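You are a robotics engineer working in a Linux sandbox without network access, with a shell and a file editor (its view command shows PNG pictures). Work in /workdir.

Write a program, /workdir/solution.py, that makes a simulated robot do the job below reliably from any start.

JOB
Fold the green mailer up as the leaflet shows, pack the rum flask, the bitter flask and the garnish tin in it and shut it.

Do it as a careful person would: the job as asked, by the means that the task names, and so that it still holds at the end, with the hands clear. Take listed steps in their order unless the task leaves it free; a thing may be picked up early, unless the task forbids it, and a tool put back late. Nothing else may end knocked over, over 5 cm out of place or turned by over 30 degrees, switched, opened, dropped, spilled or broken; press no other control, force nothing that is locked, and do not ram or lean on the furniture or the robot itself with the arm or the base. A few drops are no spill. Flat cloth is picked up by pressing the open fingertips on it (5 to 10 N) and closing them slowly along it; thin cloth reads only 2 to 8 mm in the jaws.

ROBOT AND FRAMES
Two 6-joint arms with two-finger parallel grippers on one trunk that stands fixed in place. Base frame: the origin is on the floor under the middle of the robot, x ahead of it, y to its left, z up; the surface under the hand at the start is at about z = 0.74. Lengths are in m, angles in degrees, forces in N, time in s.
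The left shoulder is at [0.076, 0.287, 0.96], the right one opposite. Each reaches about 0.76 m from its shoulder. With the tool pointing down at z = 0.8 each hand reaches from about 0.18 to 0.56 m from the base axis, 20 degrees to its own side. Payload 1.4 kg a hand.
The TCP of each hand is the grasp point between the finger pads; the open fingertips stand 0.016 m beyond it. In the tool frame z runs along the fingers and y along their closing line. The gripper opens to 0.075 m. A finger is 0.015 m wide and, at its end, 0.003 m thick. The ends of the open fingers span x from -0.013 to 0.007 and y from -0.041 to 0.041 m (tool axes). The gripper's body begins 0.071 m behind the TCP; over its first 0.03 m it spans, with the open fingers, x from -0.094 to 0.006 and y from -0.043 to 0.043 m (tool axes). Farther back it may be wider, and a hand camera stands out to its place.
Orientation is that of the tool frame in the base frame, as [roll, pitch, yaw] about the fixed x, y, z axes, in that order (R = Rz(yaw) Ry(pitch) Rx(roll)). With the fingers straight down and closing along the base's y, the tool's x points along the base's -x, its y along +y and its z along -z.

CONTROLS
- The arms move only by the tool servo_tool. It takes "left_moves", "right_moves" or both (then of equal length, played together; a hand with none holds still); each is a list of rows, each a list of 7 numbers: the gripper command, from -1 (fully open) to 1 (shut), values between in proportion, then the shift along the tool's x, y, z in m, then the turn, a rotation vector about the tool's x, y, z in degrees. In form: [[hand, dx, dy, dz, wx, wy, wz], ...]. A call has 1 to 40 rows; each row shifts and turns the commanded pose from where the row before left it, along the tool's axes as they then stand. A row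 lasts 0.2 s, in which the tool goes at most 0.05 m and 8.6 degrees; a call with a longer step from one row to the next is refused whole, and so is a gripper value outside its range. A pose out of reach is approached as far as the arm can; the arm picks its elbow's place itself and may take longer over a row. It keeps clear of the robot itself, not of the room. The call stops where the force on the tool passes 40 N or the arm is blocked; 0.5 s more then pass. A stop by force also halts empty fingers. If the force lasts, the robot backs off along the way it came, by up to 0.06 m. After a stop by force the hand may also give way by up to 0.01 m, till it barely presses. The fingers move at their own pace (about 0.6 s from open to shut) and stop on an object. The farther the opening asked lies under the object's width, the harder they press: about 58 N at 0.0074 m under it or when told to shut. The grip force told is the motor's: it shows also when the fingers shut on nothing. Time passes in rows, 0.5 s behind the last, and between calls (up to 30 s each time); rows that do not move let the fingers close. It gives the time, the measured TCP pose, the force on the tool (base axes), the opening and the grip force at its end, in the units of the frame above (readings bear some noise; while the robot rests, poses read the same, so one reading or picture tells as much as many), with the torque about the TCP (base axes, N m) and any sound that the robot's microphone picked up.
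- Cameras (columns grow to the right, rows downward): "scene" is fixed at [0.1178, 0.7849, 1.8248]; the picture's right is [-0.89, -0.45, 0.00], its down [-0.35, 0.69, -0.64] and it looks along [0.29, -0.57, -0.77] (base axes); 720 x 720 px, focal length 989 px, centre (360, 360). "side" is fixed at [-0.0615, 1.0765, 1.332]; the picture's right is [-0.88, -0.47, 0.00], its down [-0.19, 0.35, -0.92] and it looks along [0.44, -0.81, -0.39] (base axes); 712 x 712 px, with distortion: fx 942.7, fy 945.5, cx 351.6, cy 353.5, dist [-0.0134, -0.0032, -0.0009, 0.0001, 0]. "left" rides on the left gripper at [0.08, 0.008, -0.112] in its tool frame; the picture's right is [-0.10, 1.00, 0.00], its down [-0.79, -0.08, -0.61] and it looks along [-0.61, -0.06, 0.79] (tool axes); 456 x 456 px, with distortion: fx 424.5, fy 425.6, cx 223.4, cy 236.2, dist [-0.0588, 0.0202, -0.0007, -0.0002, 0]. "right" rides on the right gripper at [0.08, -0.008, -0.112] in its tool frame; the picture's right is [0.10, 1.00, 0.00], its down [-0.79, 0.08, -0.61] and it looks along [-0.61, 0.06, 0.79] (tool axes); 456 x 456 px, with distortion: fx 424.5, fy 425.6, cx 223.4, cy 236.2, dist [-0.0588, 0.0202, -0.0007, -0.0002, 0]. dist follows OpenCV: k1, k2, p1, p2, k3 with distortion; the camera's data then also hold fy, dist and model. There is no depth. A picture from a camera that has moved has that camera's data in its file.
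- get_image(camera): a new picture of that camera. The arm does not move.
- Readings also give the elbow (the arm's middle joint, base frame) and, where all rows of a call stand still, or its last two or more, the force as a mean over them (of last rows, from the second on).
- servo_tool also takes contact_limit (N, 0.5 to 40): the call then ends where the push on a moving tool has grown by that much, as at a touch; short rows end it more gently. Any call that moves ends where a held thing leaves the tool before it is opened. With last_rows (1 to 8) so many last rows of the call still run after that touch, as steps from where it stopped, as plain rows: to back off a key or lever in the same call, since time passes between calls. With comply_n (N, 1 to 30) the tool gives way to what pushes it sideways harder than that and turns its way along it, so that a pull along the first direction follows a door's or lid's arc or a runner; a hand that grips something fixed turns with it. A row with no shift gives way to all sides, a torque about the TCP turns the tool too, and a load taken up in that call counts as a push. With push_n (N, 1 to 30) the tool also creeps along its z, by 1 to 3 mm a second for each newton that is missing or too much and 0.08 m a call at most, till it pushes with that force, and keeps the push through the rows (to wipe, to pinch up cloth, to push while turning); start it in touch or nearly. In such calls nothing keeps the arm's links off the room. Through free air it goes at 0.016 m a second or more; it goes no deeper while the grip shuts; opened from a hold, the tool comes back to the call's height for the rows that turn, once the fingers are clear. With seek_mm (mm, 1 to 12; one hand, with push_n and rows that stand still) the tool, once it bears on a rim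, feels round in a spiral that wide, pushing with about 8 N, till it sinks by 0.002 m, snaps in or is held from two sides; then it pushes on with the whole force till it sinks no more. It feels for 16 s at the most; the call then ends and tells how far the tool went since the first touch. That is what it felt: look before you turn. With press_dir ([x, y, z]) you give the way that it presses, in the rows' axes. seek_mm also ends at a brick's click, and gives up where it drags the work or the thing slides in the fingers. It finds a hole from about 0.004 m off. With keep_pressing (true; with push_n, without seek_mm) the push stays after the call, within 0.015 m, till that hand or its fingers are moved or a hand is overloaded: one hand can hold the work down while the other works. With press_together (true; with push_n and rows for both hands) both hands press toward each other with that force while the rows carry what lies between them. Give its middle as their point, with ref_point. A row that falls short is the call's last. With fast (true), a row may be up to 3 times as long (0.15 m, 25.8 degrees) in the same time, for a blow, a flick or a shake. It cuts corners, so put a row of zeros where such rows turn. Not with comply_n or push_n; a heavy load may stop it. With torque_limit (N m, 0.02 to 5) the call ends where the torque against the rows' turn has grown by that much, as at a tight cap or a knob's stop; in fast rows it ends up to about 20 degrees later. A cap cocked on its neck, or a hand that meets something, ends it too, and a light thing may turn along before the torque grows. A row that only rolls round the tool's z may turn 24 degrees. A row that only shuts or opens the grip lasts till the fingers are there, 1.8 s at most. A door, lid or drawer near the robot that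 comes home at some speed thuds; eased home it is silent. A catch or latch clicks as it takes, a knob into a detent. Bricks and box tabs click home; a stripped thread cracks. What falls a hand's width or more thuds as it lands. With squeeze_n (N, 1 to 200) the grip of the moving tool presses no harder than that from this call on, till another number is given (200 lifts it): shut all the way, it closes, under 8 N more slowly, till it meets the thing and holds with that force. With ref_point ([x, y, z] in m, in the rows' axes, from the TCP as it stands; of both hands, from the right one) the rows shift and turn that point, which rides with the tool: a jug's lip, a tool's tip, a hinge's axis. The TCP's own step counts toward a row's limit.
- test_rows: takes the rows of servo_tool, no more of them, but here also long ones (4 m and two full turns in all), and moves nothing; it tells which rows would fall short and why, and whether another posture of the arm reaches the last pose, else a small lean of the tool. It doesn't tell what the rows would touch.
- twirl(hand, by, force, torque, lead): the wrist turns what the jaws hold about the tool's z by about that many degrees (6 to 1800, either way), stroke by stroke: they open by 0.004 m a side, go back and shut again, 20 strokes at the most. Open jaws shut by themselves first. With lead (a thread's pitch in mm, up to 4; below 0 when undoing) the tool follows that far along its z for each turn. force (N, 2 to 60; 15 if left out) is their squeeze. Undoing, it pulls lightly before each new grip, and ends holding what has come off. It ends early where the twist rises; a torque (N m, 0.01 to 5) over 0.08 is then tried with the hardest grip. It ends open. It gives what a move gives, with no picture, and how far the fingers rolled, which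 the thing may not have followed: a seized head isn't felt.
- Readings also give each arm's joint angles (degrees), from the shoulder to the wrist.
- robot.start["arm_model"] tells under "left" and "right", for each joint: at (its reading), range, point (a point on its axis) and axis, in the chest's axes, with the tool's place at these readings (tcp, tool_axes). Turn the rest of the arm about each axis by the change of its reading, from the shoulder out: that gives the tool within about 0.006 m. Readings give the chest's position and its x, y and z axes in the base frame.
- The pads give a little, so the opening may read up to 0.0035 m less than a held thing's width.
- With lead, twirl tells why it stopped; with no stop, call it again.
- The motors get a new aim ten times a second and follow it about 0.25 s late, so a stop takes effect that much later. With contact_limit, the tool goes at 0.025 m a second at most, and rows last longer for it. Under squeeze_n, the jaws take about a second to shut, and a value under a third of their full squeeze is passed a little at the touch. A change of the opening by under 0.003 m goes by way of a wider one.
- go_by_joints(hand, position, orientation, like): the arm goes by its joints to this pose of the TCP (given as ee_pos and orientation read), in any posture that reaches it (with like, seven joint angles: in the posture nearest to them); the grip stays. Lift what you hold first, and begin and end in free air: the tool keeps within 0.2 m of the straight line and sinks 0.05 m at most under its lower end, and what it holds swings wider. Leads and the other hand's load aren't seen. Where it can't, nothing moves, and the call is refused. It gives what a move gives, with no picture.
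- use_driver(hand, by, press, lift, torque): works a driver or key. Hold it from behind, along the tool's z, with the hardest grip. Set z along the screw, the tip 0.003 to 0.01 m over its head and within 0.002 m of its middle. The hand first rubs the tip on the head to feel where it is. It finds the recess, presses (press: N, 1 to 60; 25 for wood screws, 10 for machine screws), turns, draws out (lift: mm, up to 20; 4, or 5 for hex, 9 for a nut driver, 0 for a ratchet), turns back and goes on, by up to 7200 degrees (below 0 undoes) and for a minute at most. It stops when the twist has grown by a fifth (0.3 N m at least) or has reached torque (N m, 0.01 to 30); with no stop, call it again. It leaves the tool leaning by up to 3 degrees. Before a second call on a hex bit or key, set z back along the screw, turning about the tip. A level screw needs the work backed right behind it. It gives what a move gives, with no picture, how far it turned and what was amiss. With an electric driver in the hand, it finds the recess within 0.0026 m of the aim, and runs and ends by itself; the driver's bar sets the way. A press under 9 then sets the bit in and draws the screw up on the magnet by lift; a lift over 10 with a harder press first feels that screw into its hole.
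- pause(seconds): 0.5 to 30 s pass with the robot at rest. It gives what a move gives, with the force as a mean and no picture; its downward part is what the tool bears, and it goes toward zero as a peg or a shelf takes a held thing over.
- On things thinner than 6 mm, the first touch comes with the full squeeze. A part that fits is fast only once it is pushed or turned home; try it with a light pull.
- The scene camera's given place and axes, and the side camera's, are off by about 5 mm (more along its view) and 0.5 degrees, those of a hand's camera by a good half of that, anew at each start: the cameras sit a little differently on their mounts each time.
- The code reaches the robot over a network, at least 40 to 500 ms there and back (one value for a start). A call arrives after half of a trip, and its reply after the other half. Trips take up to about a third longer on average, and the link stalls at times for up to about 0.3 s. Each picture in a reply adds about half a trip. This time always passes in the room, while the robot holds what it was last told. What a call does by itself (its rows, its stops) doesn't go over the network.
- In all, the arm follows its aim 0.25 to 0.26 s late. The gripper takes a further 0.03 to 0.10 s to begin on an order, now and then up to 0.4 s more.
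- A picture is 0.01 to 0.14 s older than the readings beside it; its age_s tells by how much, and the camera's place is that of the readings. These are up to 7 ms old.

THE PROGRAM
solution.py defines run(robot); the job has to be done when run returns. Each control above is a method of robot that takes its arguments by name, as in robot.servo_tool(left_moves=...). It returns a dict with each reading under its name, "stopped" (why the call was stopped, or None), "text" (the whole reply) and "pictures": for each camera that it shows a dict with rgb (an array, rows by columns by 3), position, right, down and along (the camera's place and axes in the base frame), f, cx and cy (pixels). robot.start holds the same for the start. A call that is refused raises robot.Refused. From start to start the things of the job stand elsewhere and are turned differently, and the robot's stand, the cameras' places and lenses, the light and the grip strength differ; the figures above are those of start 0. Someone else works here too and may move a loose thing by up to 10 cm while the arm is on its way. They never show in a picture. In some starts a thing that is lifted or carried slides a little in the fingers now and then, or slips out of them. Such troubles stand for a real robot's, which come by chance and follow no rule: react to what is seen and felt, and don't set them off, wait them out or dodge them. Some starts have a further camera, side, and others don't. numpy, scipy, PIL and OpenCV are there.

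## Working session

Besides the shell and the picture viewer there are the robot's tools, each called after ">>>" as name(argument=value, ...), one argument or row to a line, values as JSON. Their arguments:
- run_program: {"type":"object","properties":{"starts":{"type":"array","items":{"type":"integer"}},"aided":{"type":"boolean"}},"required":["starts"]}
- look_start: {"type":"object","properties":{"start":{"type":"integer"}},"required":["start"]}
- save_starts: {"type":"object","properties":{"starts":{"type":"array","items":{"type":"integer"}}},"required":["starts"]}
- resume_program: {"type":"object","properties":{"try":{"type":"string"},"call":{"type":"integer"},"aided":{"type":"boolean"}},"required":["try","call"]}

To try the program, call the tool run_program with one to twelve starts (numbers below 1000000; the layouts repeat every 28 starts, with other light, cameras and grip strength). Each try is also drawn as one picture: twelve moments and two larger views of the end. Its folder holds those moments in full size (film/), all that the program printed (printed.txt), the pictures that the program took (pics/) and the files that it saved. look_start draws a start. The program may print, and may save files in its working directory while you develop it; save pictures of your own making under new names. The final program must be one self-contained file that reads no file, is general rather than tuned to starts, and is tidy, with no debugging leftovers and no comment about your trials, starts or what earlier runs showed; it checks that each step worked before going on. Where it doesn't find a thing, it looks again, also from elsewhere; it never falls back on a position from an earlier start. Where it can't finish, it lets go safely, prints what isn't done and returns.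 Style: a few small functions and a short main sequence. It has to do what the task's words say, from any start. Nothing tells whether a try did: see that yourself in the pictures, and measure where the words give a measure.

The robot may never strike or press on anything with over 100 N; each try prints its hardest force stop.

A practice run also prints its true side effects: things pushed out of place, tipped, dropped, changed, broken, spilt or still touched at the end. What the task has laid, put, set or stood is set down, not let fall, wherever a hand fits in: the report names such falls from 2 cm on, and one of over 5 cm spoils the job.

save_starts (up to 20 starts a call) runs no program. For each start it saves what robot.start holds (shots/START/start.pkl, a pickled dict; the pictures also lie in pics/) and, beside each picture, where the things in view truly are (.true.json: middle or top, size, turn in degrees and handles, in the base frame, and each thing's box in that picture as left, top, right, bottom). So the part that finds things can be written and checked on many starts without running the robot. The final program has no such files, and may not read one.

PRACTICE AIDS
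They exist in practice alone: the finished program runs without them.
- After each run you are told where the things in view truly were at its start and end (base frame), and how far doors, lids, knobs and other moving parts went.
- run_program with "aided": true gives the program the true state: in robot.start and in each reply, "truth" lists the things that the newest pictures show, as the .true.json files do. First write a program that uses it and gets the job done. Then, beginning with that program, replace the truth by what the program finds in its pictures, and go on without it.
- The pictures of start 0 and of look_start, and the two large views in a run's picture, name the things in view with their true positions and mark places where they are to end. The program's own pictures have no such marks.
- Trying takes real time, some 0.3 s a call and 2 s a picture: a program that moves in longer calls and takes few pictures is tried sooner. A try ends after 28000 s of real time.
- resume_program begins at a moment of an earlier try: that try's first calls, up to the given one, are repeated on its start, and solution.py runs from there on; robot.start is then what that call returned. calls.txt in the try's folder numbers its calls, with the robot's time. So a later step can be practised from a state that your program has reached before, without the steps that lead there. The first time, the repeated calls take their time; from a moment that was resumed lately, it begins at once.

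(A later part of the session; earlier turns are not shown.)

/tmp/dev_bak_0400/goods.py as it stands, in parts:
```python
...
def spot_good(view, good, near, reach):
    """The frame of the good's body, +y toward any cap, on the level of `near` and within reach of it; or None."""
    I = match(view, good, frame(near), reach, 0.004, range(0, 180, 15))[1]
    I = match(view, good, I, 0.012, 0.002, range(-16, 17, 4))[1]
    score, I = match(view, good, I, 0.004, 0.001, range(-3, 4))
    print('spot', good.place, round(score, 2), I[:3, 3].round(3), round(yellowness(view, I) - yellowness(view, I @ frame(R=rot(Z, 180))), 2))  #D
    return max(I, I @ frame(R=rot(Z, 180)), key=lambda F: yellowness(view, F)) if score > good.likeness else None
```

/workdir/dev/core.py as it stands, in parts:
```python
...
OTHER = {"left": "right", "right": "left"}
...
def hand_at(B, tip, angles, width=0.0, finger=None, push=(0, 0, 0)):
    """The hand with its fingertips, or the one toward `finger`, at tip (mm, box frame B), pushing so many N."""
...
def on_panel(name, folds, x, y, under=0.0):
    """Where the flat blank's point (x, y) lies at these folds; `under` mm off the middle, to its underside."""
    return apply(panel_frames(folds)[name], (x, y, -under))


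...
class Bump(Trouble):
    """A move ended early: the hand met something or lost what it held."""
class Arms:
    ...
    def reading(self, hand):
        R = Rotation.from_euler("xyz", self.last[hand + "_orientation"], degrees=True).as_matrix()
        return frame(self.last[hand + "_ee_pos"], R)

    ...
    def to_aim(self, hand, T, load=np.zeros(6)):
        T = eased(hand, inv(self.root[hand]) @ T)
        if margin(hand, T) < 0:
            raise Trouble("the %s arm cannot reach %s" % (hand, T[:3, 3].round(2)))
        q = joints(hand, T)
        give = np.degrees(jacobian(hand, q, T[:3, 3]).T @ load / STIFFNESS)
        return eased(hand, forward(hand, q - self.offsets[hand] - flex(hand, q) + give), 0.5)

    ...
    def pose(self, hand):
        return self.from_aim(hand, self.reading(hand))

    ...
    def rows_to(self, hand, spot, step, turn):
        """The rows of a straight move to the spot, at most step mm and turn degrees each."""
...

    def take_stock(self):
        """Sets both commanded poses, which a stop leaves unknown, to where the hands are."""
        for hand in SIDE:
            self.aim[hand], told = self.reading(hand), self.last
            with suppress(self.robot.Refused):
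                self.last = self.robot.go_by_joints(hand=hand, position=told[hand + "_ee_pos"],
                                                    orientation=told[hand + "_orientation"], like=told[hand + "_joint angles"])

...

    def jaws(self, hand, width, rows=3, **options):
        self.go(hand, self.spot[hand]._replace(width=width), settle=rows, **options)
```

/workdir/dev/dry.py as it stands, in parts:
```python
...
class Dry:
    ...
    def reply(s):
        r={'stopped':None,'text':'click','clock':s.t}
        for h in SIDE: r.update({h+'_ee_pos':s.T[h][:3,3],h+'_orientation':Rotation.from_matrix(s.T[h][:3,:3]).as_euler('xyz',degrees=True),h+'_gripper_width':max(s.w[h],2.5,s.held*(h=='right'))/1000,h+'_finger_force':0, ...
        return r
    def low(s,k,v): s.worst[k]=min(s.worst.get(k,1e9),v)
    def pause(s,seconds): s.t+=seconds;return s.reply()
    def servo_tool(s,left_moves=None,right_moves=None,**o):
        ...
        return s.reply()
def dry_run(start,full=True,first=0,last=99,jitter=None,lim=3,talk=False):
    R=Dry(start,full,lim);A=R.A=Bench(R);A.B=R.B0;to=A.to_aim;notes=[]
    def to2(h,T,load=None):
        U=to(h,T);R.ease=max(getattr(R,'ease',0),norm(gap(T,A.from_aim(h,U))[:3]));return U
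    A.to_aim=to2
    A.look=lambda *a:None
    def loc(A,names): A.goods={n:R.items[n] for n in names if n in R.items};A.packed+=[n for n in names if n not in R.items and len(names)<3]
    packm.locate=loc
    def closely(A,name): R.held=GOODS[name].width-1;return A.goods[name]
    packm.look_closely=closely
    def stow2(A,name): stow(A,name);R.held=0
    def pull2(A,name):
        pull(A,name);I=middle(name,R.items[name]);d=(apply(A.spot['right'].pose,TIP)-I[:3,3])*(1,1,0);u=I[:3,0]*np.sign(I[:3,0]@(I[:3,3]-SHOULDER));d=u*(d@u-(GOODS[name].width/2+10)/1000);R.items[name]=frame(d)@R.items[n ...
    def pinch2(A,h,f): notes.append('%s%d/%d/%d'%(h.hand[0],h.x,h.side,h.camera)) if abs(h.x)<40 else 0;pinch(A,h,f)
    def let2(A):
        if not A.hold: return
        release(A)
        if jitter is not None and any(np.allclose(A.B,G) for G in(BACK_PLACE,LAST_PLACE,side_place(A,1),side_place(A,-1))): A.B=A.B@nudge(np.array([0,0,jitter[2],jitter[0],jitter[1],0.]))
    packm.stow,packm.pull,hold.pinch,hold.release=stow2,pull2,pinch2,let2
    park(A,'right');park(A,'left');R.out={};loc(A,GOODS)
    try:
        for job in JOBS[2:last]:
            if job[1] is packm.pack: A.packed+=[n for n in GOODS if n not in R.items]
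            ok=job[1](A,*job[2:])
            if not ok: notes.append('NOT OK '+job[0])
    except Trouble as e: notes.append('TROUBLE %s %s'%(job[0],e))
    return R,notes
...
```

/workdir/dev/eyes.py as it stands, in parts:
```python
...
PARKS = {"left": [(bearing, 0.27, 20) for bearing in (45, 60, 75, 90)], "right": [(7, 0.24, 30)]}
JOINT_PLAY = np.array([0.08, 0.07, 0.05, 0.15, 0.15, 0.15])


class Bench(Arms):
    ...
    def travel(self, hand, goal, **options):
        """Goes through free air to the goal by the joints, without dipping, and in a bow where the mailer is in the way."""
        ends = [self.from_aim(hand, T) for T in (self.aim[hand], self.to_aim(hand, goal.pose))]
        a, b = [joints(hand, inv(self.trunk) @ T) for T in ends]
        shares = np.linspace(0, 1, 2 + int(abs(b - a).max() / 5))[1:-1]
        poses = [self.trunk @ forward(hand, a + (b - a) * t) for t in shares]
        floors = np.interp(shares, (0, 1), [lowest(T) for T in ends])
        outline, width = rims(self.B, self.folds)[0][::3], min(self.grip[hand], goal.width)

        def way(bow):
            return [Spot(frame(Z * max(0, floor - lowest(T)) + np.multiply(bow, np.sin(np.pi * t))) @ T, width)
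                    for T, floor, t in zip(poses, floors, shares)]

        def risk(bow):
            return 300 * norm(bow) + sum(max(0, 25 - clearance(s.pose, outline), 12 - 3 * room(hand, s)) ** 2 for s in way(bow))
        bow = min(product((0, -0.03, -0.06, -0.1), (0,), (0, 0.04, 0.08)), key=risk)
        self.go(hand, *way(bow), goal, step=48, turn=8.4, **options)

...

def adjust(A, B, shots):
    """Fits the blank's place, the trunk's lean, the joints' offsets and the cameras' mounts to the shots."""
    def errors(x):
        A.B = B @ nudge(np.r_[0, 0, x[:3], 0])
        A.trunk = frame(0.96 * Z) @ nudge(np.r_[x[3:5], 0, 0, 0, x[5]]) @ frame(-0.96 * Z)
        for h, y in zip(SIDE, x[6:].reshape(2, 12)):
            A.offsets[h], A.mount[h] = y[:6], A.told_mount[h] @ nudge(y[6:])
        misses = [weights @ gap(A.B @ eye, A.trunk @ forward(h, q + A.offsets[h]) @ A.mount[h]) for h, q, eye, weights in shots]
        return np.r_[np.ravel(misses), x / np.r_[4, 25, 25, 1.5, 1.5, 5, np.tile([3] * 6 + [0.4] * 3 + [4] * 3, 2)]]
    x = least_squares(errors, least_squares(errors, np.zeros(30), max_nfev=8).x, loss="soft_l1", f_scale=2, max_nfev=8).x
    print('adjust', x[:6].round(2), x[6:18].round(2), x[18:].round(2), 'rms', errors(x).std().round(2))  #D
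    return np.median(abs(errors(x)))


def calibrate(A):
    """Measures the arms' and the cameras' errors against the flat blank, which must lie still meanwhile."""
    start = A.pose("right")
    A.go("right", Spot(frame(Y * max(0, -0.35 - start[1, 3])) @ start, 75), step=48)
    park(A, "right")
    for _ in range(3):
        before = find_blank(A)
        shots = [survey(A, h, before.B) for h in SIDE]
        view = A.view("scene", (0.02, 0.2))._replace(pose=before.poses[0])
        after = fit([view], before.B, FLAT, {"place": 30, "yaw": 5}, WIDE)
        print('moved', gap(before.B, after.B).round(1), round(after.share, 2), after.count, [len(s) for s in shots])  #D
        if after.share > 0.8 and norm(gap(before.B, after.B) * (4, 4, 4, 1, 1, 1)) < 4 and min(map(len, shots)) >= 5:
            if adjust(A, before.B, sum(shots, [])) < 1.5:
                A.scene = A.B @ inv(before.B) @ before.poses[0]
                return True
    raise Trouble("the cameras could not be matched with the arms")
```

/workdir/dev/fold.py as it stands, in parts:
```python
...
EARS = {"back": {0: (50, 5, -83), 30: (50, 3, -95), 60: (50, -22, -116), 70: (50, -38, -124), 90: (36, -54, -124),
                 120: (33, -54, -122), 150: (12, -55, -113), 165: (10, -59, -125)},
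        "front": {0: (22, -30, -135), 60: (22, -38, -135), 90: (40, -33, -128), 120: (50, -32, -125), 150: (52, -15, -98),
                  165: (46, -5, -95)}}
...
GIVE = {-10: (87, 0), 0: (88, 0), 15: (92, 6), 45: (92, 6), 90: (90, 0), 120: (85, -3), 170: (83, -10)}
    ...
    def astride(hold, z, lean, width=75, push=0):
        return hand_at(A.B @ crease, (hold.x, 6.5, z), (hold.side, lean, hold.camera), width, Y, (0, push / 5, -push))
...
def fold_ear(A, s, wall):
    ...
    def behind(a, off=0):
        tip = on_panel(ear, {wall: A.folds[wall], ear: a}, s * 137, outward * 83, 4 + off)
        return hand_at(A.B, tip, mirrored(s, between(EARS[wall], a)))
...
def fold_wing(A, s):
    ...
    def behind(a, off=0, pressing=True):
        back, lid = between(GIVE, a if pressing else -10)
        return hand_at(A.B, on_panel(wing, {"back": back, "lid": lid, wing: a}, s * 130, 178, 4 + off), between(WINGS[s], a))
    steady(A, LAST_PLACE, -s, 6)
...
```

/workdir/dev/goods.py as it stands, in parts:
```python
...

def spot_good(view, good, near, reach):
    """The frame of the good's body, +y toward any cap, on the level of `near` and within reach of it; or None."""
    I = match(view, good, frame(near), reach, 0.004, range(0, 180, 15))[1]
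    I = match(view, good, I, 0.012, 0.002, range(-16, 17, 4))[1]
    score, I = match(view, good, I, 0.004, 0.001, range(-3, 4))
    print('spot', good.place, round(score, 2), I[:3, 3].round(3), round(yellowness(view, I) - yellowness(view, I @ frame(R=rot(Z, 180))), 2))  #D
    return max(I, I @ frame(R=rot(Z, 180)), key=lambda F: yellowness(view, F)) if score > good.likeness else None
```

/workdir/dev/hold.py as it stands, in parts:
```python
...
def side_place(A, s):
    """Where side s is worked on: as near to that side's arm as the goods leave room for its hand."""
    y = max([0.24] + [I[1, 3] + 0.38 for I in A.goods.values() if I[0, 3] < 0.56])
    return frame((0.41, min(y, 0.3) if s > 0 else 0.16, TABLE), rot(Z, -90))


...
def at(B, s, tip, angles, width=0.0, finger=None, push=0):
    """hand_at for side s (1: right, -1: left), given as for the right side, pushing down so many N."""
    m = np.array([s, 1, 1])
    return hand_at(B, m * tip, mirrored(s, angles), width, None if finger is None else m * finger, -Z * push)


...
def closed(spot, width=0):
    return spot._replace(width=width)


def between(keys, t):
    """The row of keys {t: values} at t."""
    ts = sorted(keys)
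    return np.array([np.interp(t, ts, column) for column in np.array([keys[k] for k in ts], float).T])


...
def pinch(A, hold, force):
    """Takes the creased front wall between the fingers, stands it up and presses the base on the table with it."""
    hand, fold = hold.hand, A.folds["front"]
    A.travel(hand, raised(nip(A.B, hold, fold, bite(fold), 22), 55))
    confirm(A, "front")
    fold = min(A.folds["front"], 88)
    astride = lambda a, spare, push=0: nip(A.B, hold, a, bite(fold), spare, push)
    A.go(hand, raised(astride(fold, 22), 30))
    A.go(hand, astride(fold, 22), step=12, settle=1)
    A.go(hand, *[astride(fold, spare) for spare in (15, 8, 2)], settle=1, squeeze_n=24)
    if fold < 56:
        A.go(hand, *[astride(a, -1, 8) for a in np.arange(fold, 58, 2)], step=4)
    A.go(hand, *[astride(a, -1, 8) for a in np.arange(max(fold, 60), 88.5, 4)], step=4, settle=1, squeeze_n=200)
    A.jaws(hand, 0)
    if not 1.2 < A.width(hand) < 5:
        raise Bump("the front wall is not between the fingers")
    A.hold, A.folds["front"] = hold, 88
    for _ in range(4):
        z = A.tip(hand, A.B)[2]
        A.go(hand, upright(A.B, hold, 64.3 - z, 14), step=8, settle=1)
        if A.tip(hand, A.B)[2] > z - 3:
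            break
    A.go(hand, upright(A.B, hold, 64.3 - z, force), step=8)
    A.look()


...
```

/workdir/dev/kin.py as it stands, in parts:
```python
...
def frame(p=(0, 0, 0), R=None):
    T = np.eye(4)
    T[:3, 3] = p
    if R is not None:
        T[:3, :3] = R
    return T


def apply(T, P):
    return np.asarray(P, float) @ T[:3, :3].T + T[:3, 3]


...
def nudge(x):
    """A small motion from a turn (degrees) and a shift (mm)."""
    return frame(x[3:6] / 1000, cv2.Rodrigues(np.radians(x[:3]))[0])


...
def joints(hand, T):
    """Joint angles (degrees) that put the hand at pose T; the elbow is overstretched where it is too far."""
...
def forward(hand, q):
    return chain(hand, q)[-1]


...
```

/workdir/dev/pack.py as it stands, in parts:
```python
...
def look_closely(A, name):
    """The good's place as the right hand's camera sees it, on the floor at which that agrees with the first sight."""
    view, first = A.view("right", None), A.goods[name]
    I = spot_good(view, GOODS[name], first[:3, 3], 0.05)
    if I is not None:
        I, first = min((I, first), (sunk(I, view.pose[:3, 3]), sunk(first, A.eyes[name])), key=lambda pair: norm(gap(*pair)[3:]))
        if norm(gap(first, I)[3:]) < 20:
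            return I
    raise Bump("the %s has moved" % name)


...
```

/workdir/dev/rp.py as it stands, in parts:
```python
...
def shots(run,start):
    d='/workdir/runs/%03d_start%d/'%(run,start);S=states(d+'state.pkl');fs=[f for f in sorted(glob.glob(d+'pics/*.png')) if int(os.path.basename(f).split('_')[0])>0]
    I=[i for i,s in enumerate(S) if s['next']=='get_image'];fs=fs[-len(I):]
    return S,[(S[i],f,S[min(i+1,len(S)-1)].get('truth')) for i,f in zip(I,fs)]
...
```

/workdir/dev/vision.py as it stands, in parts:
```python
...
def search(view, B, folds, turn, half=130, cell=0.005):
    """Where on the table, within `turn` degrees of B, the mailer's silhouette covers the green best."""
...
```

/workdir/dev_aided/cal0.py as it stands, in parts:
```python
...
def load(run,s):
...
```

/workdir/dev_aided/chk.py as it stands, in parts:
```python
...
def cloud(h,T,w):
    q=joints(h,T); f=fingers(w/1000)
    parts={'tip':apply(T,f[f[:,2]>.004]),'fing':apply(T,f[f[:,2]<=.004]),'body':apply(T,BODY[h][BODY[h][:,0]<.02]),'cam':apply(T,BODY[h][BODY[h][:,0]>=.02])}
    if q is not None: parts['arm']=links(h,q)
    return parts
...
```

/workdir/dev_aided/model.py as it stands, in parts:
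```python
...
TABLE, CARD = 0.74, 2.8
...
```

```bash
cd /workdir/dev; python3 - <<'E'
def sub(f,a,b,n=1):
    s=open(f).read();assert s.count(a)>=1,(f,a);open(f,'w').write(s.replace(a,b) if n==0 else s.replace(a,b,n))
s=open('core.py').read();a=s.index('    def take_stock(self');b=s.index('    def jaws(')
s=s[:a]+'''    def take_stock(self, *hands):
        """Sets the commanded poses, which are unknown after a move that fell short, to where the hands are."""
        for hand in hands:
            self.aim[hand], told = self.reading(hand), self.last
            with suppress(self.robot.Refused):
                self.last = self.robot.go_by_joints(hand=hand, position=told[hand + "_ee_pos"],
                                                    orientation=told[hand + "_orientation"], like=told[hand + "_joint angles"])

    def go(self, hand, *spots, step=30, turn=8.0, settle=0, **options):
        """Takes the hand through the spots and rests for `settle` rows. Card may slide in fingers that are not shut."""
        shut, other = self.grip[hand] == 0 and not any(spot.width for spot in spots), OTHER[hand]
        rows = [(k, row) for k, spot in enumerate(spots) for row in self.rows_to(hand, spot, step, turn)]
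        rows += [(len(spots) - 1, rows[-1][1][:1] + [0.0] * 6)] * settle
        goal, short = self.aim[hand], False
        for i in range(0, len(rows), 40):
            self.last = self.robot.servo_tool(**{hand + "_moves": [row for _, row in rows[i:i + 40]]}, **options)
            self.clicks += self.last["text"].count("click")
            short, stopped = short or "short by" in self.last["text"], self.last["stopped"]
            if stopped:
                self.take_stock(*SIDE)
                if shut or "left the tool" not in stopped:
                    raise Bump(stopped)
                if self.spot[other].load.any():
                    self.go(other, self.spot[other], step=8)
                number = re.search(r"row (\\d+)", stopped)
                k = rows[min(i + int(number[1]) - 1, len(rows) - 1) if number else i][0]
                self.grip[hand] = spots[k].width
                return self.go(hand, *spots[k:], step=step, turn=turn, settle=settle, **options)
        if short:
            self.take_stock(hand)
            if norm(gap(goal, self.aim[hand])[3:]) > 10:
                raise Bump("an arm fell short of its aim")

'''+s[b:]
open('core.py','w').write(s)
sub('eyes.py','inv(self.trunk) @ T','inv(self.root[hand]) @ T')
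sub('eyes.py','[self.trunk @ forward','[self.root[hand] @ forward')
s=open('eyes.py').read();a=s.index('def adjust');b=s.index('def calibrate')
s=s[:a]+'''def adjust(A, B, shots):
    """Fits the blank's place, the trunk's lean and each arm's joint offsets, camera mount and root to the shots."""
    def errors(x):
        A.B = B @ nudge(np.r_[0, 0, x[:3], 0])
        trunk = frame(0.96 * Z) @ nudge(np.r_[x[3], x[4] - 0.83, 0, 0, 0, 0]) @ frame(-0.96 * Z)
        for h, y in zip(SIDE, x[5:].reshape(2, 15)):
            A.offsets[h], A.mount[h], A.root[h] = y[:6], A.told_mount[h] @ nudge(y[6:12]), trunk @ frame(y[12:] / 1000)
        misses = [weights @ gap(A.B @ eye, A.root[h] @ forward(h, q + A.offsets[h]) @ A.mount[h]) for h, q, eye, weights in shots]
        return np.r_[np.ravel(misses), x / np.r_[1, 25, 25, 0.3, 0.3, ARM_ERRORS, ARM_ERRORS]]
    x = least_squares(errors, least_squares(errors, np.zeros(35), max_nfev=8).x, loss="soft_l1", f_scale=2, max_nfev=8).x
    print('adjust', x[:5].round(1), x[5:20].round(1), x[20:].round(1), 'rms', errors(x).std().round(2))  #D
    return np.median(abs(errors(x)))


'''+s[b:]
s=s.replace('''0.15, 0.15, 0.15])
''','''0.15, 0.15, 0.15])
ARM_ERRORS = [0.8, 0.6, 0.6, 3, 3, 3] + [0.3, 0.3, 0.3, 3, 3, 3] + [15, 6, 4]
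''')
s=s.replace('''    start = A.pose("right")
''','''    A.take_stock(*SIDE)
    start = A.pose("right")
''')
open('eyes.py','w').write(s)
sub('hold.py','''    y = max([0.24] + [I[1, 3] + 0.38 for I in A.goods.values() if I[0, 3] < 0.56])
    return frame((0.41, min(y, 0.3) if s > 0 else 0.16, TABLE), rot(Z, -90))''','''    y = max([0.21] + [I[1, 3] + 0.335 for I in A.goods.values() if I[0, 3] < 0.52])
    return frame((0.397, min(y, 0.26), TABLE) if s > 0 else (0.41, 0.16, TABLE), rot(Z, -90))''')
sub('hold.py','''    A.go(hand, *[astride(a, -1, 8) for a in np.arange(max(fold, 60), 88.5, 4)], step=4, settle=1, squeeze_n=200)
    A.jaws(hand, 0)
''','''    way = [astride(a, -1, 8) for a in np.arange(max(fold, 60), 85, 4)]
    A.go(hand, *way, closed(astride(88, -1, 8)), step=4, settle=4, squeeze_n=200)
''')
sub('fold.py','''s * 137, outward * 83''','''s * np.interp(a, (40, 90), (131, 137)), outward * 83''')
sub('fold.py','''        back, lid = between(GIVE, a if pressing else -10)
''','''        back, lid = between(GIVE, a if pressing else -10) + (0, A.folds["lid"])
''')
sub('goods.py','''def spot_good(view, good, near, reach):''','''def spot_good(view, good, near, reach, doubt=1.0):''')
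sub('goods.py','score > good.likeness','score > good.likeness * doubt')
sub('pack.py','first[:3, 3], 0.05)','first[:3, 3], 0.05, 0.5)')
sub('dry.py','''    def pause(s,''','''    def go_by_joints(s,**k): return s.reply()
    def pause(s,''')
sub('dry.py',"h+'_finger_force':0,","h+'_finger_force':0,h+'_joint angles':None,")
sub('dry.py','''    A.look=lambda *a:None
    def loc''','''    A.look=lambda *a:None
    def loc''')
sub('dry.py',"def dry_run(start,full=True,","def dry_run(start,full=True,")
E
grep -n '"lid"\|lid=' fold.py | cut -c1-170; cd ..; (python3 dev/dry.py 1 13 12 > /tmp/d1.txt &  python3 dev/dry.py 18 15 7 > /tmp/d2.txt; wait); cat /tmp/d1.txt /tmp/d2.txt | cut -c1-260
```

```text
55:        return hand_at(A.B, on_panel("lid", {"back": a}, -30, y, under), between(SWEEP, a))
81:    return at(A.B, s, on_panel("lid", {"back": a}, x, y, under), angles, push=push)
201:        back, lid = between(GIVE, a if pressing else -10) + (0, A.folds["lid"])
202:        return hand_at(A.B, on_panel(wing, {"back": back, "lid": lid, wing: a}, s * 130, 178, 4 + off), between(WINGS[s], a))
220:        return hand_at(A.B, on_panel("flap", folds, 0, 251), (-15, 90 - folds["back"] - folds["lid"] - a, 180), width)
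244:        tip = on_panel("flap", {"back": 90, "lid": 90 - ajar, "flap": flap}, 0, 229.2 + y, 1.5 + off)
248:        return hand_at(A.B, on_panel("lid", {"back": 90, "lid": 90 - ajar}, 0, 119.5 + y, 2 + off), (0, 0, 180), 72, Y, -Z * push)
251:    first = lambda off: on_flap(180 - A.folds["back"] - A.folds["lid"], A.folds["flap"], 0, 44, -15, off)
254:    A.folds.update(back=90, lid=90, flap=90)
266:    return A.folds["lid"] > 80
== 1 313 calls 745 s l-35/0/180 l-35/0/180 l-35/0/180
   raise_back:61 ltable:1
   raise_back:62 ltable:1
   overbend_back:106 ease:2
   fold_ear:127 rtrunk:-7 | ease:-1 | ltrunk:3
   fold_ear:128 rtrunk:-5
   roll_side:161 rgoods:-8
   roll_side:163 rgoods:-7
   roll_side:166 rgoods:-7
   fold_ear:126T ease:-4
   reach_behind_lid:86<stand_back:141T ease:2
   fold_wing:206 ease:-2
   crease_flap:229 ease:-1
== 13 313 calls 746 s l-35/-10/180 l-35/0/180 l-35/0/180
   fold_ear:127 rgoods:-5 | rtrunk:-7 | ease:-1 | ltrunk:3
   fold_ear:128 rgoods:-6 | rtrunk:-5
   roll_side:161 rgoods:1
== 12 314 calls 739 s l-35/0/180 l-35/0/180 l-35/0/180
   roll_side:161 rgoods:-7
== 18 324 calls 764 s l35/0/0 l-35/0/180 l-35/0/180 l-35/0/180
   raise_back:61 ltable:1
   raise_back:62 ltable:1
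   overbend_back:102 ease:-1
   overbend_back:106 ease:-2
   fold_ear:127 rtrunk:-7 | ease:-1 | ltrunk:3
   fold_ear:128 rtrunk:-5
   roll_side:161 rgoods:-6
   roll_side:163 rgoods:-6
   fold_ear:126T ease:-4
   reach_behind_lid:86<stand_back:141T ease:2
   fold_wing:206 ease:-2
   crease_flap:229 ease:-1
== 15 313 calls 759 s l-35/0/180 l-35/0/180 l-35/0/180
   overbend_back:102 ease:1
   roll_side:161 rgoods:-2
   roll_side:163 rgoods:1
   fold_wing:211T ltrunk:2
== 7 314 calls 745 s l-35/0/180 l-35/0/180 l-35/0/180
   roll_side:163 rgoods:-4
   fold_wing:211T ltrunk:-3
```

```bash
cd /workdir/dev; cat chk.py | sed -n 1,45p | cut -c1-220; cat srch.py | cut -c1-240; cat des3.py | cut -c1-240
```

```text
import cv2
from model import *
from shape import *
from scipy.spatial import cKDTree
def cloud(h,T,w):
    q=joints(h,T); f=fingers(w/1000)
    parts={'tip':apply(T,f[f[:,2]>.004]),'fing':apply(T,f[f[:,2]<=.004]),'body':apply(T,BODY[h][BODY[h][:,0]<.02]),'cam':apply(T,BODY[h][BODY[h][:,0]>=.02])}
    if q is not None: parts['arm']=links(h,q)
    return parts
def pdist(P,poly):
    a=np.array(poly,float);b=np.roll(a,-1,0);d=b-a;p=P[:,None,:2]-a
    t=np.clip((p*d).sum(2)/(d*d).sum(1),0,1);e=np.linalg.norm(p-t[...,None]*d,axis=2).min(1)
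    cr=((a[:,1]>P[:,1:2])!=(b[:,1]>P[:,1:2]))&(P[:,:1]<a[:,0]+(P[:,1:2]-a[:,1])*d[:,0]/(d[:,1]+1e-9))
    e[cr.sum(1)%2==1]=0
    return np.hypot(e,P[:,2])-1.4
def clear(h,T,w,B,folds,other=None,lim=8,skip=()):
    out=[];F=panel_frames(folds);C=cloud(h,T,w)
    for part,P in C.items():
        P=apply(np.linalg.inv(B),P)*1000
        if part!='tip':
            if P[:,2].min()<lim: out.append((P[:,2].min(),part,'table'))
        for n,(_,_,_,poly) in PANELS.items():
            if n in skip or (part=='tip' and n=='base'): continue
            d=pdist(apply(np.linalg.inv(F[n]),P),poly).min()
            if d<lim: out.append((d,part,n))
    if other:
        O=cloud(*other);tree=cKDTree(np.vstack(list(O.values())))
        for part,P in C.items():
            d=tree.query(P)[0].min()*1000
            if d<lim+15: out.append((d,part,'HAND'))
    return ' '.join('%s/%s:%.0f'%(a,b.replace('left ','l').replace('right ','r').replace(' ',''),d) for d,a,b in sorted(out))
def draw(hands,B,folds,views=((0,0),(90,0),(0,89)),size=420,k=.85,c=(0,0,90)):
    ims=[]
    for az,el in views:
        im=np.full((size,size,3),255,np.uint8);R=rot(X,el)@rot(Z,-az)
        pr=lambda P:(((np.asarray(P)-c)@R.T)[:,[0,2]]*[k,-k]+size/2).astype(np.int32)
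        for (h,T,w),col in zip(hands,((200,80,0),(0,0,200),(0,150,200),(150,0,150))):
            for P in cloud(h,T,w).values():
                u=pr(apply(np.linalg.inv(B),P)*1000);u=u[((u>=0)&(u<size)).all(1)];im[u[:,1],u[:,0]]=col
        for n,F in panel_frames(folds).items(): cv2.polylines(im,[pr(apply(F,np.c_[PANELS[n][3],np.zeros(len(PANELS[n][3]))]))],True,(0,130,0),1)
        ims.append(im)
    return np.hstack(ims)

def trunk(P):
    return 1000*min(np.maximum(P[:,0]-.163,P[:,2]-.853).min(),np.maximum(np.hypot(P[:,0]-.06,abs(P[:,1])-.3)-.07,P[:,2]-.97).min())
from chk import *
from core import *
import itertools
def box_at(x,y,yaw=-90): return frame((x,y,TABLE),rot(Z,yaw))
def _pts(poly,s=2.5):
    poly=np.array(poly,float);lo,hi=poly.min(0),poly.max(0)
    g=np.stack(np.meshgrid(np.arange(lo[0],hi[0],s),np.arange(lo[1],hi[1],s)),-1).reshape(-1,2);g=np.c_[g,0*g[:,0]]
    e=np.vstack([a+(b-a)*np.linspace(0,1,int(np.linalg.norm(b-a)/1.5)+2)[:,None] for a,b in zip(poly,np.roll(poly,-1,0))])
    return np.vstack([g[pdist(g,poly)<-1.39],np.c_[e,0*e[:,0]]])
PP={n:_pts(p[3]) for n,p in PANELS.items()}
def tree(folds,names):
    F=panel_frames(folds);return cKDTree(np.vstack([apply(F[n],PP[n]) for n in names]),balanced_tree=False,compact_nodes=False)
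def rate(h,Bs,tip,ang,w,finger,trees,others,touch,items=False):
    """least slack (mm / deg) of one pose, with its name"""
    out=[]
    for B in Bs:
        T=hand_at(B,tip,ang,w,finger).pose;m=margin(h,T);out.append((m,'joint'))
        if m<0: return (m-60,'joint')
        L=links(h,joints(h,T));out.append((trunk(np.vstack([apply(T,BODY[h]),L[:330]])),'trunk'))
    T=hand_at(np.eye(4),tip,ang,w,finger).pose;f=fingers(w/1000);d=16-f[:,2]*1000
    f=apply(T,f)*1000;b=apply(T,BODY[h])*1000;L=apply(np.linalg.inv(B),L)*1000;allp=np.vstack([b,L])
    out.append((allp[:,2].min()-5,'table'));out.append(((f[:,2]+12-d*.25)[d>8].min(),'ftable'))
    if items: 
        k=allp[:,0]>items
        if k.any(): out.append((allp[k,2].min()-32,'items'))
    if min(out)[0]<0: return (min(out)[0]-30,min(out)[1])
    out.append((trees[0].query(allp,distance_upper_bound=30)[0].min()-4,'body'))
    if trees[1] is not None: out.append((trees[1].query(f,distance_upper_bound=30)[0].min()*1.5,'finger'))
    for Fi,poly,sg in trees[2]:
        p=apply(Fi,f);k=(pdist(p*[1,1,0],poly)<-1.39)&(d>touch)
        if k.any(): out.append(((-sg*p[k,2]-1.4)[:].min()*2+8,'touch'))
    if others is not None: out.append((others.query(np.vstack([allp,f]),distance_upper_bound=50)[0].min()-12,'hand'))
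    return min(out)
def prep(h,Bs,wp,other):
    names=list(PANELS);t=wp.get('on',[]);fo=wp['folds']
    trees=[tree(fo,names),tree(fo,[n for n in names if n not in t and n not in wp.get('skip',[])]),[(np.linalg.inv(panel_frames(fo)[n]),PANELS[n][3],wp.get('sign',1)) for n in t]]
    o=wp.get('other',other)
    if o is not None:
        B=Bs[-1];o=cKDTree(apply(np.linalg.inv(B),np.vstack(list(cloud(OTHER[h],hand_at(B,*o).pose,o[2] if len(o)>2 else 0).values())))*1000)
    return trees,o
def check(h,Bs,wps,angs,other=None,touch=8,items=False):
    for wp,a in zip(wps,angs):
        trees,o=prep(h,Bs,wp,other);r=rate(h,Bs,wp['tip'],a,wp.get('w',0),wp.get('finger'),trees,o,touch,items)
        print('  ',np.round(wp['tip']),a,'%.0f %s'%r,[joints(h,hand_at(B,wp['tip'],a,wp.get('w',0),wp.get('finger')).pose).round().astype(int).tolist() if r[1]=='joint' and r[0]>-149 else '' for B in Bs])
def search(h,Bs,wps,rights,backs,cams,other=None,touch=8,items=False,cap=14,smooth=.02):
    G=np.array(list(itertools.product(rights,backs,cams)),float);Rq=Rotation.from_matrix([attitude(*g) for g in G]).as_quat()
    D=np.degrees(2*np.arccos(np.clip(abs(Rq@Rq.T),0,1)));C=smooth*D+(D/30)**2*smooth*30;cost=None;back=[]
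    for wp in wps:
        trees,o=prep(h,Bs,wp,other)
        s=np.array([rate(h,Bs,wp['tip'],g,wp.get('w',0),wp.get('finger'),trees,o,touch,items)[0] for g in G])
        c=(np.maximum(cap-s,0)/5)**2
        if cost is None: cost=c
        else: M=cost[:,None]+C;back.append(M.argmin(0));cost=M.min(0)+c
    k=[cost.argmin()]
    for b in back[::-1]: k.append(b[k[-1]])
    angs=[tuple(int(v) for v in G[i]) for i in k[::-1]];check(h,Bs,wps,angs,other,touch,items);return angs
import sys;sys.path[:0]=['/workdir/dev','/workdir']
from srch import *
from fold import *
def Bs(s): return [box_at(.41,.24),box_at(.41,.30)] if s>0 else [box_at(.41,.16)]
def other(s): 
    return (on_panel('front',{'front':88},-45*s,33-119.4),(-30*s,-2,-90*s-90),0)
def wps(s,As,ys,x=137):
    n=NAME[s]+'back ear';o=[]
    for a,y in zip(As,ys):
        f={'front':88,'back':88,'left back ear':-30,n:a}
        if s<0: f|={'right back ear':90,'right front ear':90,'right outer':90,'right top':90,'right inner':90}
        o.append(dict(folds=f,tip=on_panel(n,f,s*x,y,4),on=[n]))
    return o
if __name__=='__main__':
  As=(0,20,40,60,75,90,105,120,135,150,165,178)
  for s in(1,-1):
    check(HAND[s],Bs(s),wps(s,As,[70.5]*12),[tuple(np.round(mirrored(s,between(EARS['back'],a)))) for a in As],other(s))
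```

```bash
cd /workdir/dev; cat > /tmp/a.py <<'E'
import sys;sys.path[:0]=['/workdir/dev','/workdir']
from srch import *
from fold import *
I=np.eye(4)
for tip,lean,front in(((250,-10,70),50,15),((243,-10,12),55,15),((208,-10,10),55,15),((204,-10,24),52,17),((243,-10,12),50,15),((243,-10,12),50,5),((243,-10,12),55,5),((243,-10,12),55,-5)):
    T=at(I,1,np.array(tip,float),(lean,-front,-90),0,-X).pose;C=cloud('right',frame((.4,.24,.74),rot(Z,-90))@T,0)
    o=[]
    for k,P in C.items():
        P=apply(inv(frame((.4,.24,.74),rot(Z,-90))),P)*1000;L=P[P[:,2]<38]
        o.append('%s low%s'%(k,P[P[:,2].argmin()].round())+(' x<%.0f y%.0f..%.0f'%(L[:,0].max(),L[:,1].min(),L[:,1].max()) if len(L) else ''))
    print(tip,lean,front,*o[1:4],sep=' | ')
B=frame((.397,.21,.74),rot(Z,-90))
for a in(-4,0,20,40,60,70,80,90,105,120,135,150,166):
    tip=on_panel('right front ear',{'front':88,'right front ear':a},np.interp(a,(40,90),(131,137)),-83,4+10*(a<0));T=hand_at(B,tip,between(EARS['front'],a)).pose;C=cloud('right',T,0)
    print(a,tip.round(),{k:round(trunk(P[:330] if k=='arm' else P)) for k,P in C.items()},joints('right',T).round())
E
python3 /tmp/a.py
```

```text
(250, -10, 70) | 50 | 15 | fing low[262. -16.  74.] | body low[325. -16.  76.] | cam low[ 356. -118.  103.]
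(243, -10, 12) | 55 | 15 | fing low[255. -16.  14.] x<305 y-22..33 | body low[318. -14.  11.] x<339 y-21..77 | cam low[ 354. -116.   36.] x<354 y-116..-110
(208, -10, 10) | 55 | 15 | fing low[220. -16.  12.] x<270 y-23..37 | body low[283. -14.   9.] x<304 y-22..77 | cam low[ 319. -116.   34.] x<319 y-116..-104
(204, -10, 24) | 52 | 17 | fing low[216. -16.  27.] x<243 y-19..10 | body low[279. -15.  27.] x<294 y-18..15 | cam low[ 312. -118.   50.]
(243, -10, 12) | 50 | 15 | fing low[255. -16.  16.] x<303 y-22..25 | body low[318. -16.  18.] x<337 y-21..60 | cam low[ 349. -118.   45.]
(243, -10, 12) | 50 | 5 | fing low[255. -15.  17.] x<303 y-17..52 | body low[318. -15.  19.] x<337 y-16..79 | cam low[ 349. -111.   64.]
(243, -10, 12) | 55 | 5 | fing low[255. -15.  15.] x<305 y-17..71 | body low[318. -14.  12.] x<339 y-16..80 | cam low[ 354. -110.   54.]
(243, -10, 12) | 55 | -5 | fing low[255.  11.  14.] x<305 y-15..81 | body low[318.  80.   4.] x<339 y-14..83 | cam low[354. -69.  68.]
-4 [130. -74.  27.] {'tip': 150, 'fing': 118, 'body': 74, 'cam': 11, 'arm': 84} [ 53.  32. 125. -13.  98.  89.]
0 [131. -61.  28.] {'tip': 163, 'fing': 131, 'body': 83, 'cam': 21, 'arm': 95} [ 51.  33. 124. -13.  97.  88.]
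20 [130. -49.  28.] {'tip': 175, 'fing': 141, 'body': 88, 'cam': 29, 'arm': 91} [ 51.  34. 123. -15.  99.  86.]
40 [125. -37.  29.] {'tip': 187, 'fing': 151, 'body': 92, 'cam': 36, 'arm': 87} [ 51.  36. 122. -17. 100.  85.]
60 [118. -26.  29.] {'tip': 198, 'fing': 161, 'body': 96, 'cam': 44, 'arm': 83} [ 51.  37. 120. -19. 102.  84.]
70 [112. -22.  29.] {'tip': 202, 'fing': 169, 'body': 112, 'cam': 51, 'arm': 84} [ 48.  39. 120. -23.  94.  80.]
80 [106. -18.  29.] {'tip': 207, 'fing': 177, 'body': 128, 'cam': 59, 'arm': 85} [ 46.  41. 119. -27.  87.  76.]
90 [ 99. -15.  29.] {'tip': 209, 'fing': 183, 'body': 144, 'cam': 66, 'arm': 95} [ 44.  44. 117. -30.  80.  74.]
105 [ 88. -16.  29.] {'tip': 209, 'fing': 186, 'body': 152, 'cam': 70, 'arm': 101} [ 43.  46. 116. -34.  75.  73.]
120 [ 77. -19.  29.] {'tip': 207, 'fing': 186, 'body': 154, 'cam': 71, 'arm': 104} [ 43.  49. 115. -38.  71.  73.]
135 [ 68. -25.  29.] {'tip': 202, 'fing': 188, 'body': 162, 'cam': 77, 'arm': 119} [ 43.  50. 109. -29.  67.  64.]
150 [ 61. -33.  29.] {'tip': 194, 'fing': 185, 'body': 167, 'cam': 82, 'arm': 130} [ 43.  51. 103. -22.  62.  56.]
166 [ 55. -43.  28.] {'tip': 185, 'fing': 181, 'body': 171, 'cam': 85, 'arm': 145} [44. 52. 94. -4. 62. 57.]
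```

```bash
cd /workdir; grep -n "" dev/fold.py | sed -n 158,170p | cut -c1-60; for s in 5 6 8 13; do grep -E "roll_side:16[0-7]" runs/064_start$s/log.txt | cut -c1-200; echo; done
```

```text
158:    steady(A, side_place(A, s), -s, 10)
159:    held, (edge, deg) = A.spot[holder], (230, 5) if s > 
160:    A.travel(hand, finger(250, 70, 0, 0, 50, 15))
161:    A.go(hand, finger(243, 12, 0, 0, 55, 15))
162:    A.go(holder, Spot(held.pose, 0), Spot(A.B @ about((-
163:    A.go(hand, finger(208, 10, 0, 0, 55, 15), step=15)
164:    A.go(holder, Spot(held.pose, 0), held, step=8, settl
165:    A.folds[walls[0]] = 90  #D
166:    A.go(hand, *[finger(98.2, 1.4, 108, a, 55 - a * 0.25
167:    A.folds.update(dict.fromkeys(walls, 90))
168:    for pair in zip(ROLL[::2], ROLL[1::2]):
169:        A.go(hand, *[finger(95, 66, r, a, lean, 30, widt
170:    clicked = latch(A, s)
#451 roll_side:160 r[252 -10 70]e[2 0 0]F[0 0 1]w0.0 
#452 roll_side:161 r[243 -10 12]e[0 0 0]F[2 -3 3]w0.0 
#453 roll_side:162 l[-52 -59 40]e[-4 -1 -1]F[0 1 0]w2.1 fr=84 louter=2 box[0 -2 13|-4 -5 0] 
#454 roll_side:163 r[211 -10 9]e[3 0 -1]F[4 -3 1]w0.0 box[-3 -2 12|-4 -4 0] 
#455 roll_side:164 l[-50 -60 25]e[-4 -2 0]F[-7 1 15]w2.1 fr=88 louter=1 router=7 rtop=5 rinner=5 
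#456 roll_side:166 r[84 -9 107]e[5 1 -1]F[3 0 1]w0.0 rfrE=90 router=90 rtop=11 rinner=9 
#532 roll_side:160 l[-251 -13 70]e[-1 -3 0]F[3 -4 2]w0.0 
#533 roll_side:161 l[-244 -13 12]e[-1 -3 0]F[3 -3 2]w0.0 
#534 roll_side:162 r[54 -55 31]e[4 1 1]F[-2 1 2]w2.2 box[-2 2 11|0 7 0] 
#535 roll_side:163 l[-210 -14 8]e[-2 -4 -2]F[-3 2 -2]w0.0 box[-2 2 11|1 7 0] 
#536 roll_side:164 r[51 -56 24]e[4 0 0]F[-1 1 12]w2.2 louter=11 ltop=6 linner=5 box[-4 3 0|1 1 0] 
#537 roll_side:166 l[-85 -10 105]e[-6 0 -3]F[-3 -2 1]w0.0 louter=90 ltop=15 linner=12 box[-3 3 0|1 0 0] 

#297 roll_side:160 r[250 -9 71]e[0 1 1]F[0 -1 0]w0.0 
#298 roll_side:161 r[243 -10 13]e[0 0 1]F[0 -4 2]w0.0 
#299 roll_side:162 l[-46 -55 36]e[-2 1 0]F[0 2 -1]w2.3 fr=77 lbkE=-30 box[1 -1 10|-10 0 -1] 
#300 roll_side:163 r[215 -7 5]e[7 3 -5]F[7 -3 3]w0.0 fr=83 router=3 box[-12 -1 9|-5 3 0] 
#301 roll_side:164 l[-57 -59 16]e[-15 -2 -4]F[-6 1 9]w2.3 fr=88 router=0 rtop=2 rinner=2 box[-12 -2 0|0 0 1] 
#302 roll_side:166 r[82 -9 108]e[2 1 0]F[7 -5 1]w0.0 rfrE=89 router=86 rtop=15 rinner=6 box[-12 -2 0|0 0 1] 
#378 roll_side:160 l[-251 -12 70]e[-1 -2 0]F[1 0 1]w0.0 
#379 roll_side:161 l[-243 -14 12]e[0 -4 0]F[4 -5 2]w0.0 
#380 roll_side:162 r[54 -58 33]e[2 0 1]F[-1 1 6]w2.2 box[-1 1 10|0 6 0] 
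#381 roll_side:163 l[-209 -14 9]e[-1 -4 -1]F[-5 2 -2]w0.0 box[-1 1 10|0 6 0] 
#382 roll_side:164 r[51 -59 26]e[2 -1 0]F[3 -1 17]w2.2 louter=10 ltop=6 linner=5 
#383 roll_side:166 l[-85 -11 105]e[-5 -1 -3]F[-4 2 0]w0.0 louter=90 ltop=17 linner=12 

#285 roll_side:160 r[251 -9 70]e[1 1 0]F[1 -3 2]w0.1 
#286 roll_side:161 r[243 -10 13]e[0 0 1]F[1 -3 2]w0.1 
#287 roll_side:162 l[-53 -58 43]e[-1 -2 -1]F[0 0 0]w2.1 fr=85 louter=2 box[-1 0 16|-4 -5 1] 
#288 roll_side:163 r[209 -10 11]e[1 0 1]F[1 -2 3]w0.1 box[-2 0 16|-4 -5 1] 
#289 roll_side:164 l[-50 -58 27]e[-2 -2 -1]F[0 -1 8]w2.1 fr=88 louter=1 router=10 rtop=5 rinner=4 
#290 roll_side:166 r[84 -10 107]e[5 0 -1]F[8 -5 0]w0.1 rfrE=90 rbkE=90 router=90 rtop=12 rinner=10 
#366 roll_side:160 l[-250 -13 70]e[0 -3 0]F[-3 2 0]w0.0 
#367 roll_side:161 l[-243 -13 13]e[0 -3 1]F[4 -3 2]w0.0 
#368 roll_side:162 r[56 -54 26]e[3 -1 0]F[2 -1 4]w2.1 box[-3 1 11|0 7 0] 
#369 roll_side:163 l[-208 -12 9]e[0 -2 -1]F[-5 3 -3]w0.0 box[-3 1 11|1 6 0] 
#370 roll_side:164 r[53 -56 20]e[4 -3 -1]F[1 0 15]w2.1 louter=10 ltop=6 linner=6 box[-3 1 0|0 0 0] 
#371 roll_side:166 l[-84 -10 105]e[-5 0 -3]F[-3 4 -1]w0.0 louter=90 ltop=14 linner=12 box[-3 1 0|0 0 0] 

#314 roll_side:160 r[251 -10 68]e[1 0 -2]F[0 2 2]w0.0 box[14 19 0|0 0 -2] 
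#315 roll_side:161 r[244 -11 10]e[1 -1 -2]F[2 -4 5]w0.0 box[14 19 0|0 0 -2] 
#316 roll_side:162 l[-46 -56 38]e[-1 0 0]F[1 0 -1]w2.1 fr=83 louter=2 box[13 23 14|-4 -5 -1] 
#317 roll_side:163 r[210 -10 9]e[2 0 -1]F[2 1 3]w0.0 box[12 23 13|-5 -4 -1] 
#318 roll_side:164 l[-45 -56 21]e[-2 0 -1]F[-1 -2 11]w2.1 fr=87 louter=1 router=8 rtop=5 rinner=4 box[12 24 0|0 0 -1] 
#319 roll_side:166 r[84 -9 104]e[5 1 -4]F[9 -5 0]w0.0 rfrE=90 router=90 rtop=12 rinner=10 box[12 24 0|0 0 -1] 
#342 roll_side:160 r[251 -11 70]e[1 -1 0]F[2 -3 2]w0.2 box[14 19 0|0 0 -2] 
#343 roll_side:161 r[243 -10 11]e[0 0 -1]F[1 -1 4]w0.2 box[14 19 0|0 0 -2] 
#344 roll_side:162 l[-52 -56 37]e[-1 1 -1]F[1 0 0]w2.1 fr=82 louter=2 box[6 24 12|-4 -3 0] 
#345 roll_side:163 r[207 -11 11]e[-1 -1 1]F[1 -2 2]w0.2 box[6 24 12|-5 -4 0] 
#346 roll_side:164 l[-49 -57 22]e[-1 0 -1]F[-4 1 11]w2.1 fr=87 louter=1 box[7 23 0|0 0 0] 
#347 roll_side:166 r[80 -10 108]e[0 0 0]F[5 -3 1]w0.2 box[7 23 0|0 0 0] 
```

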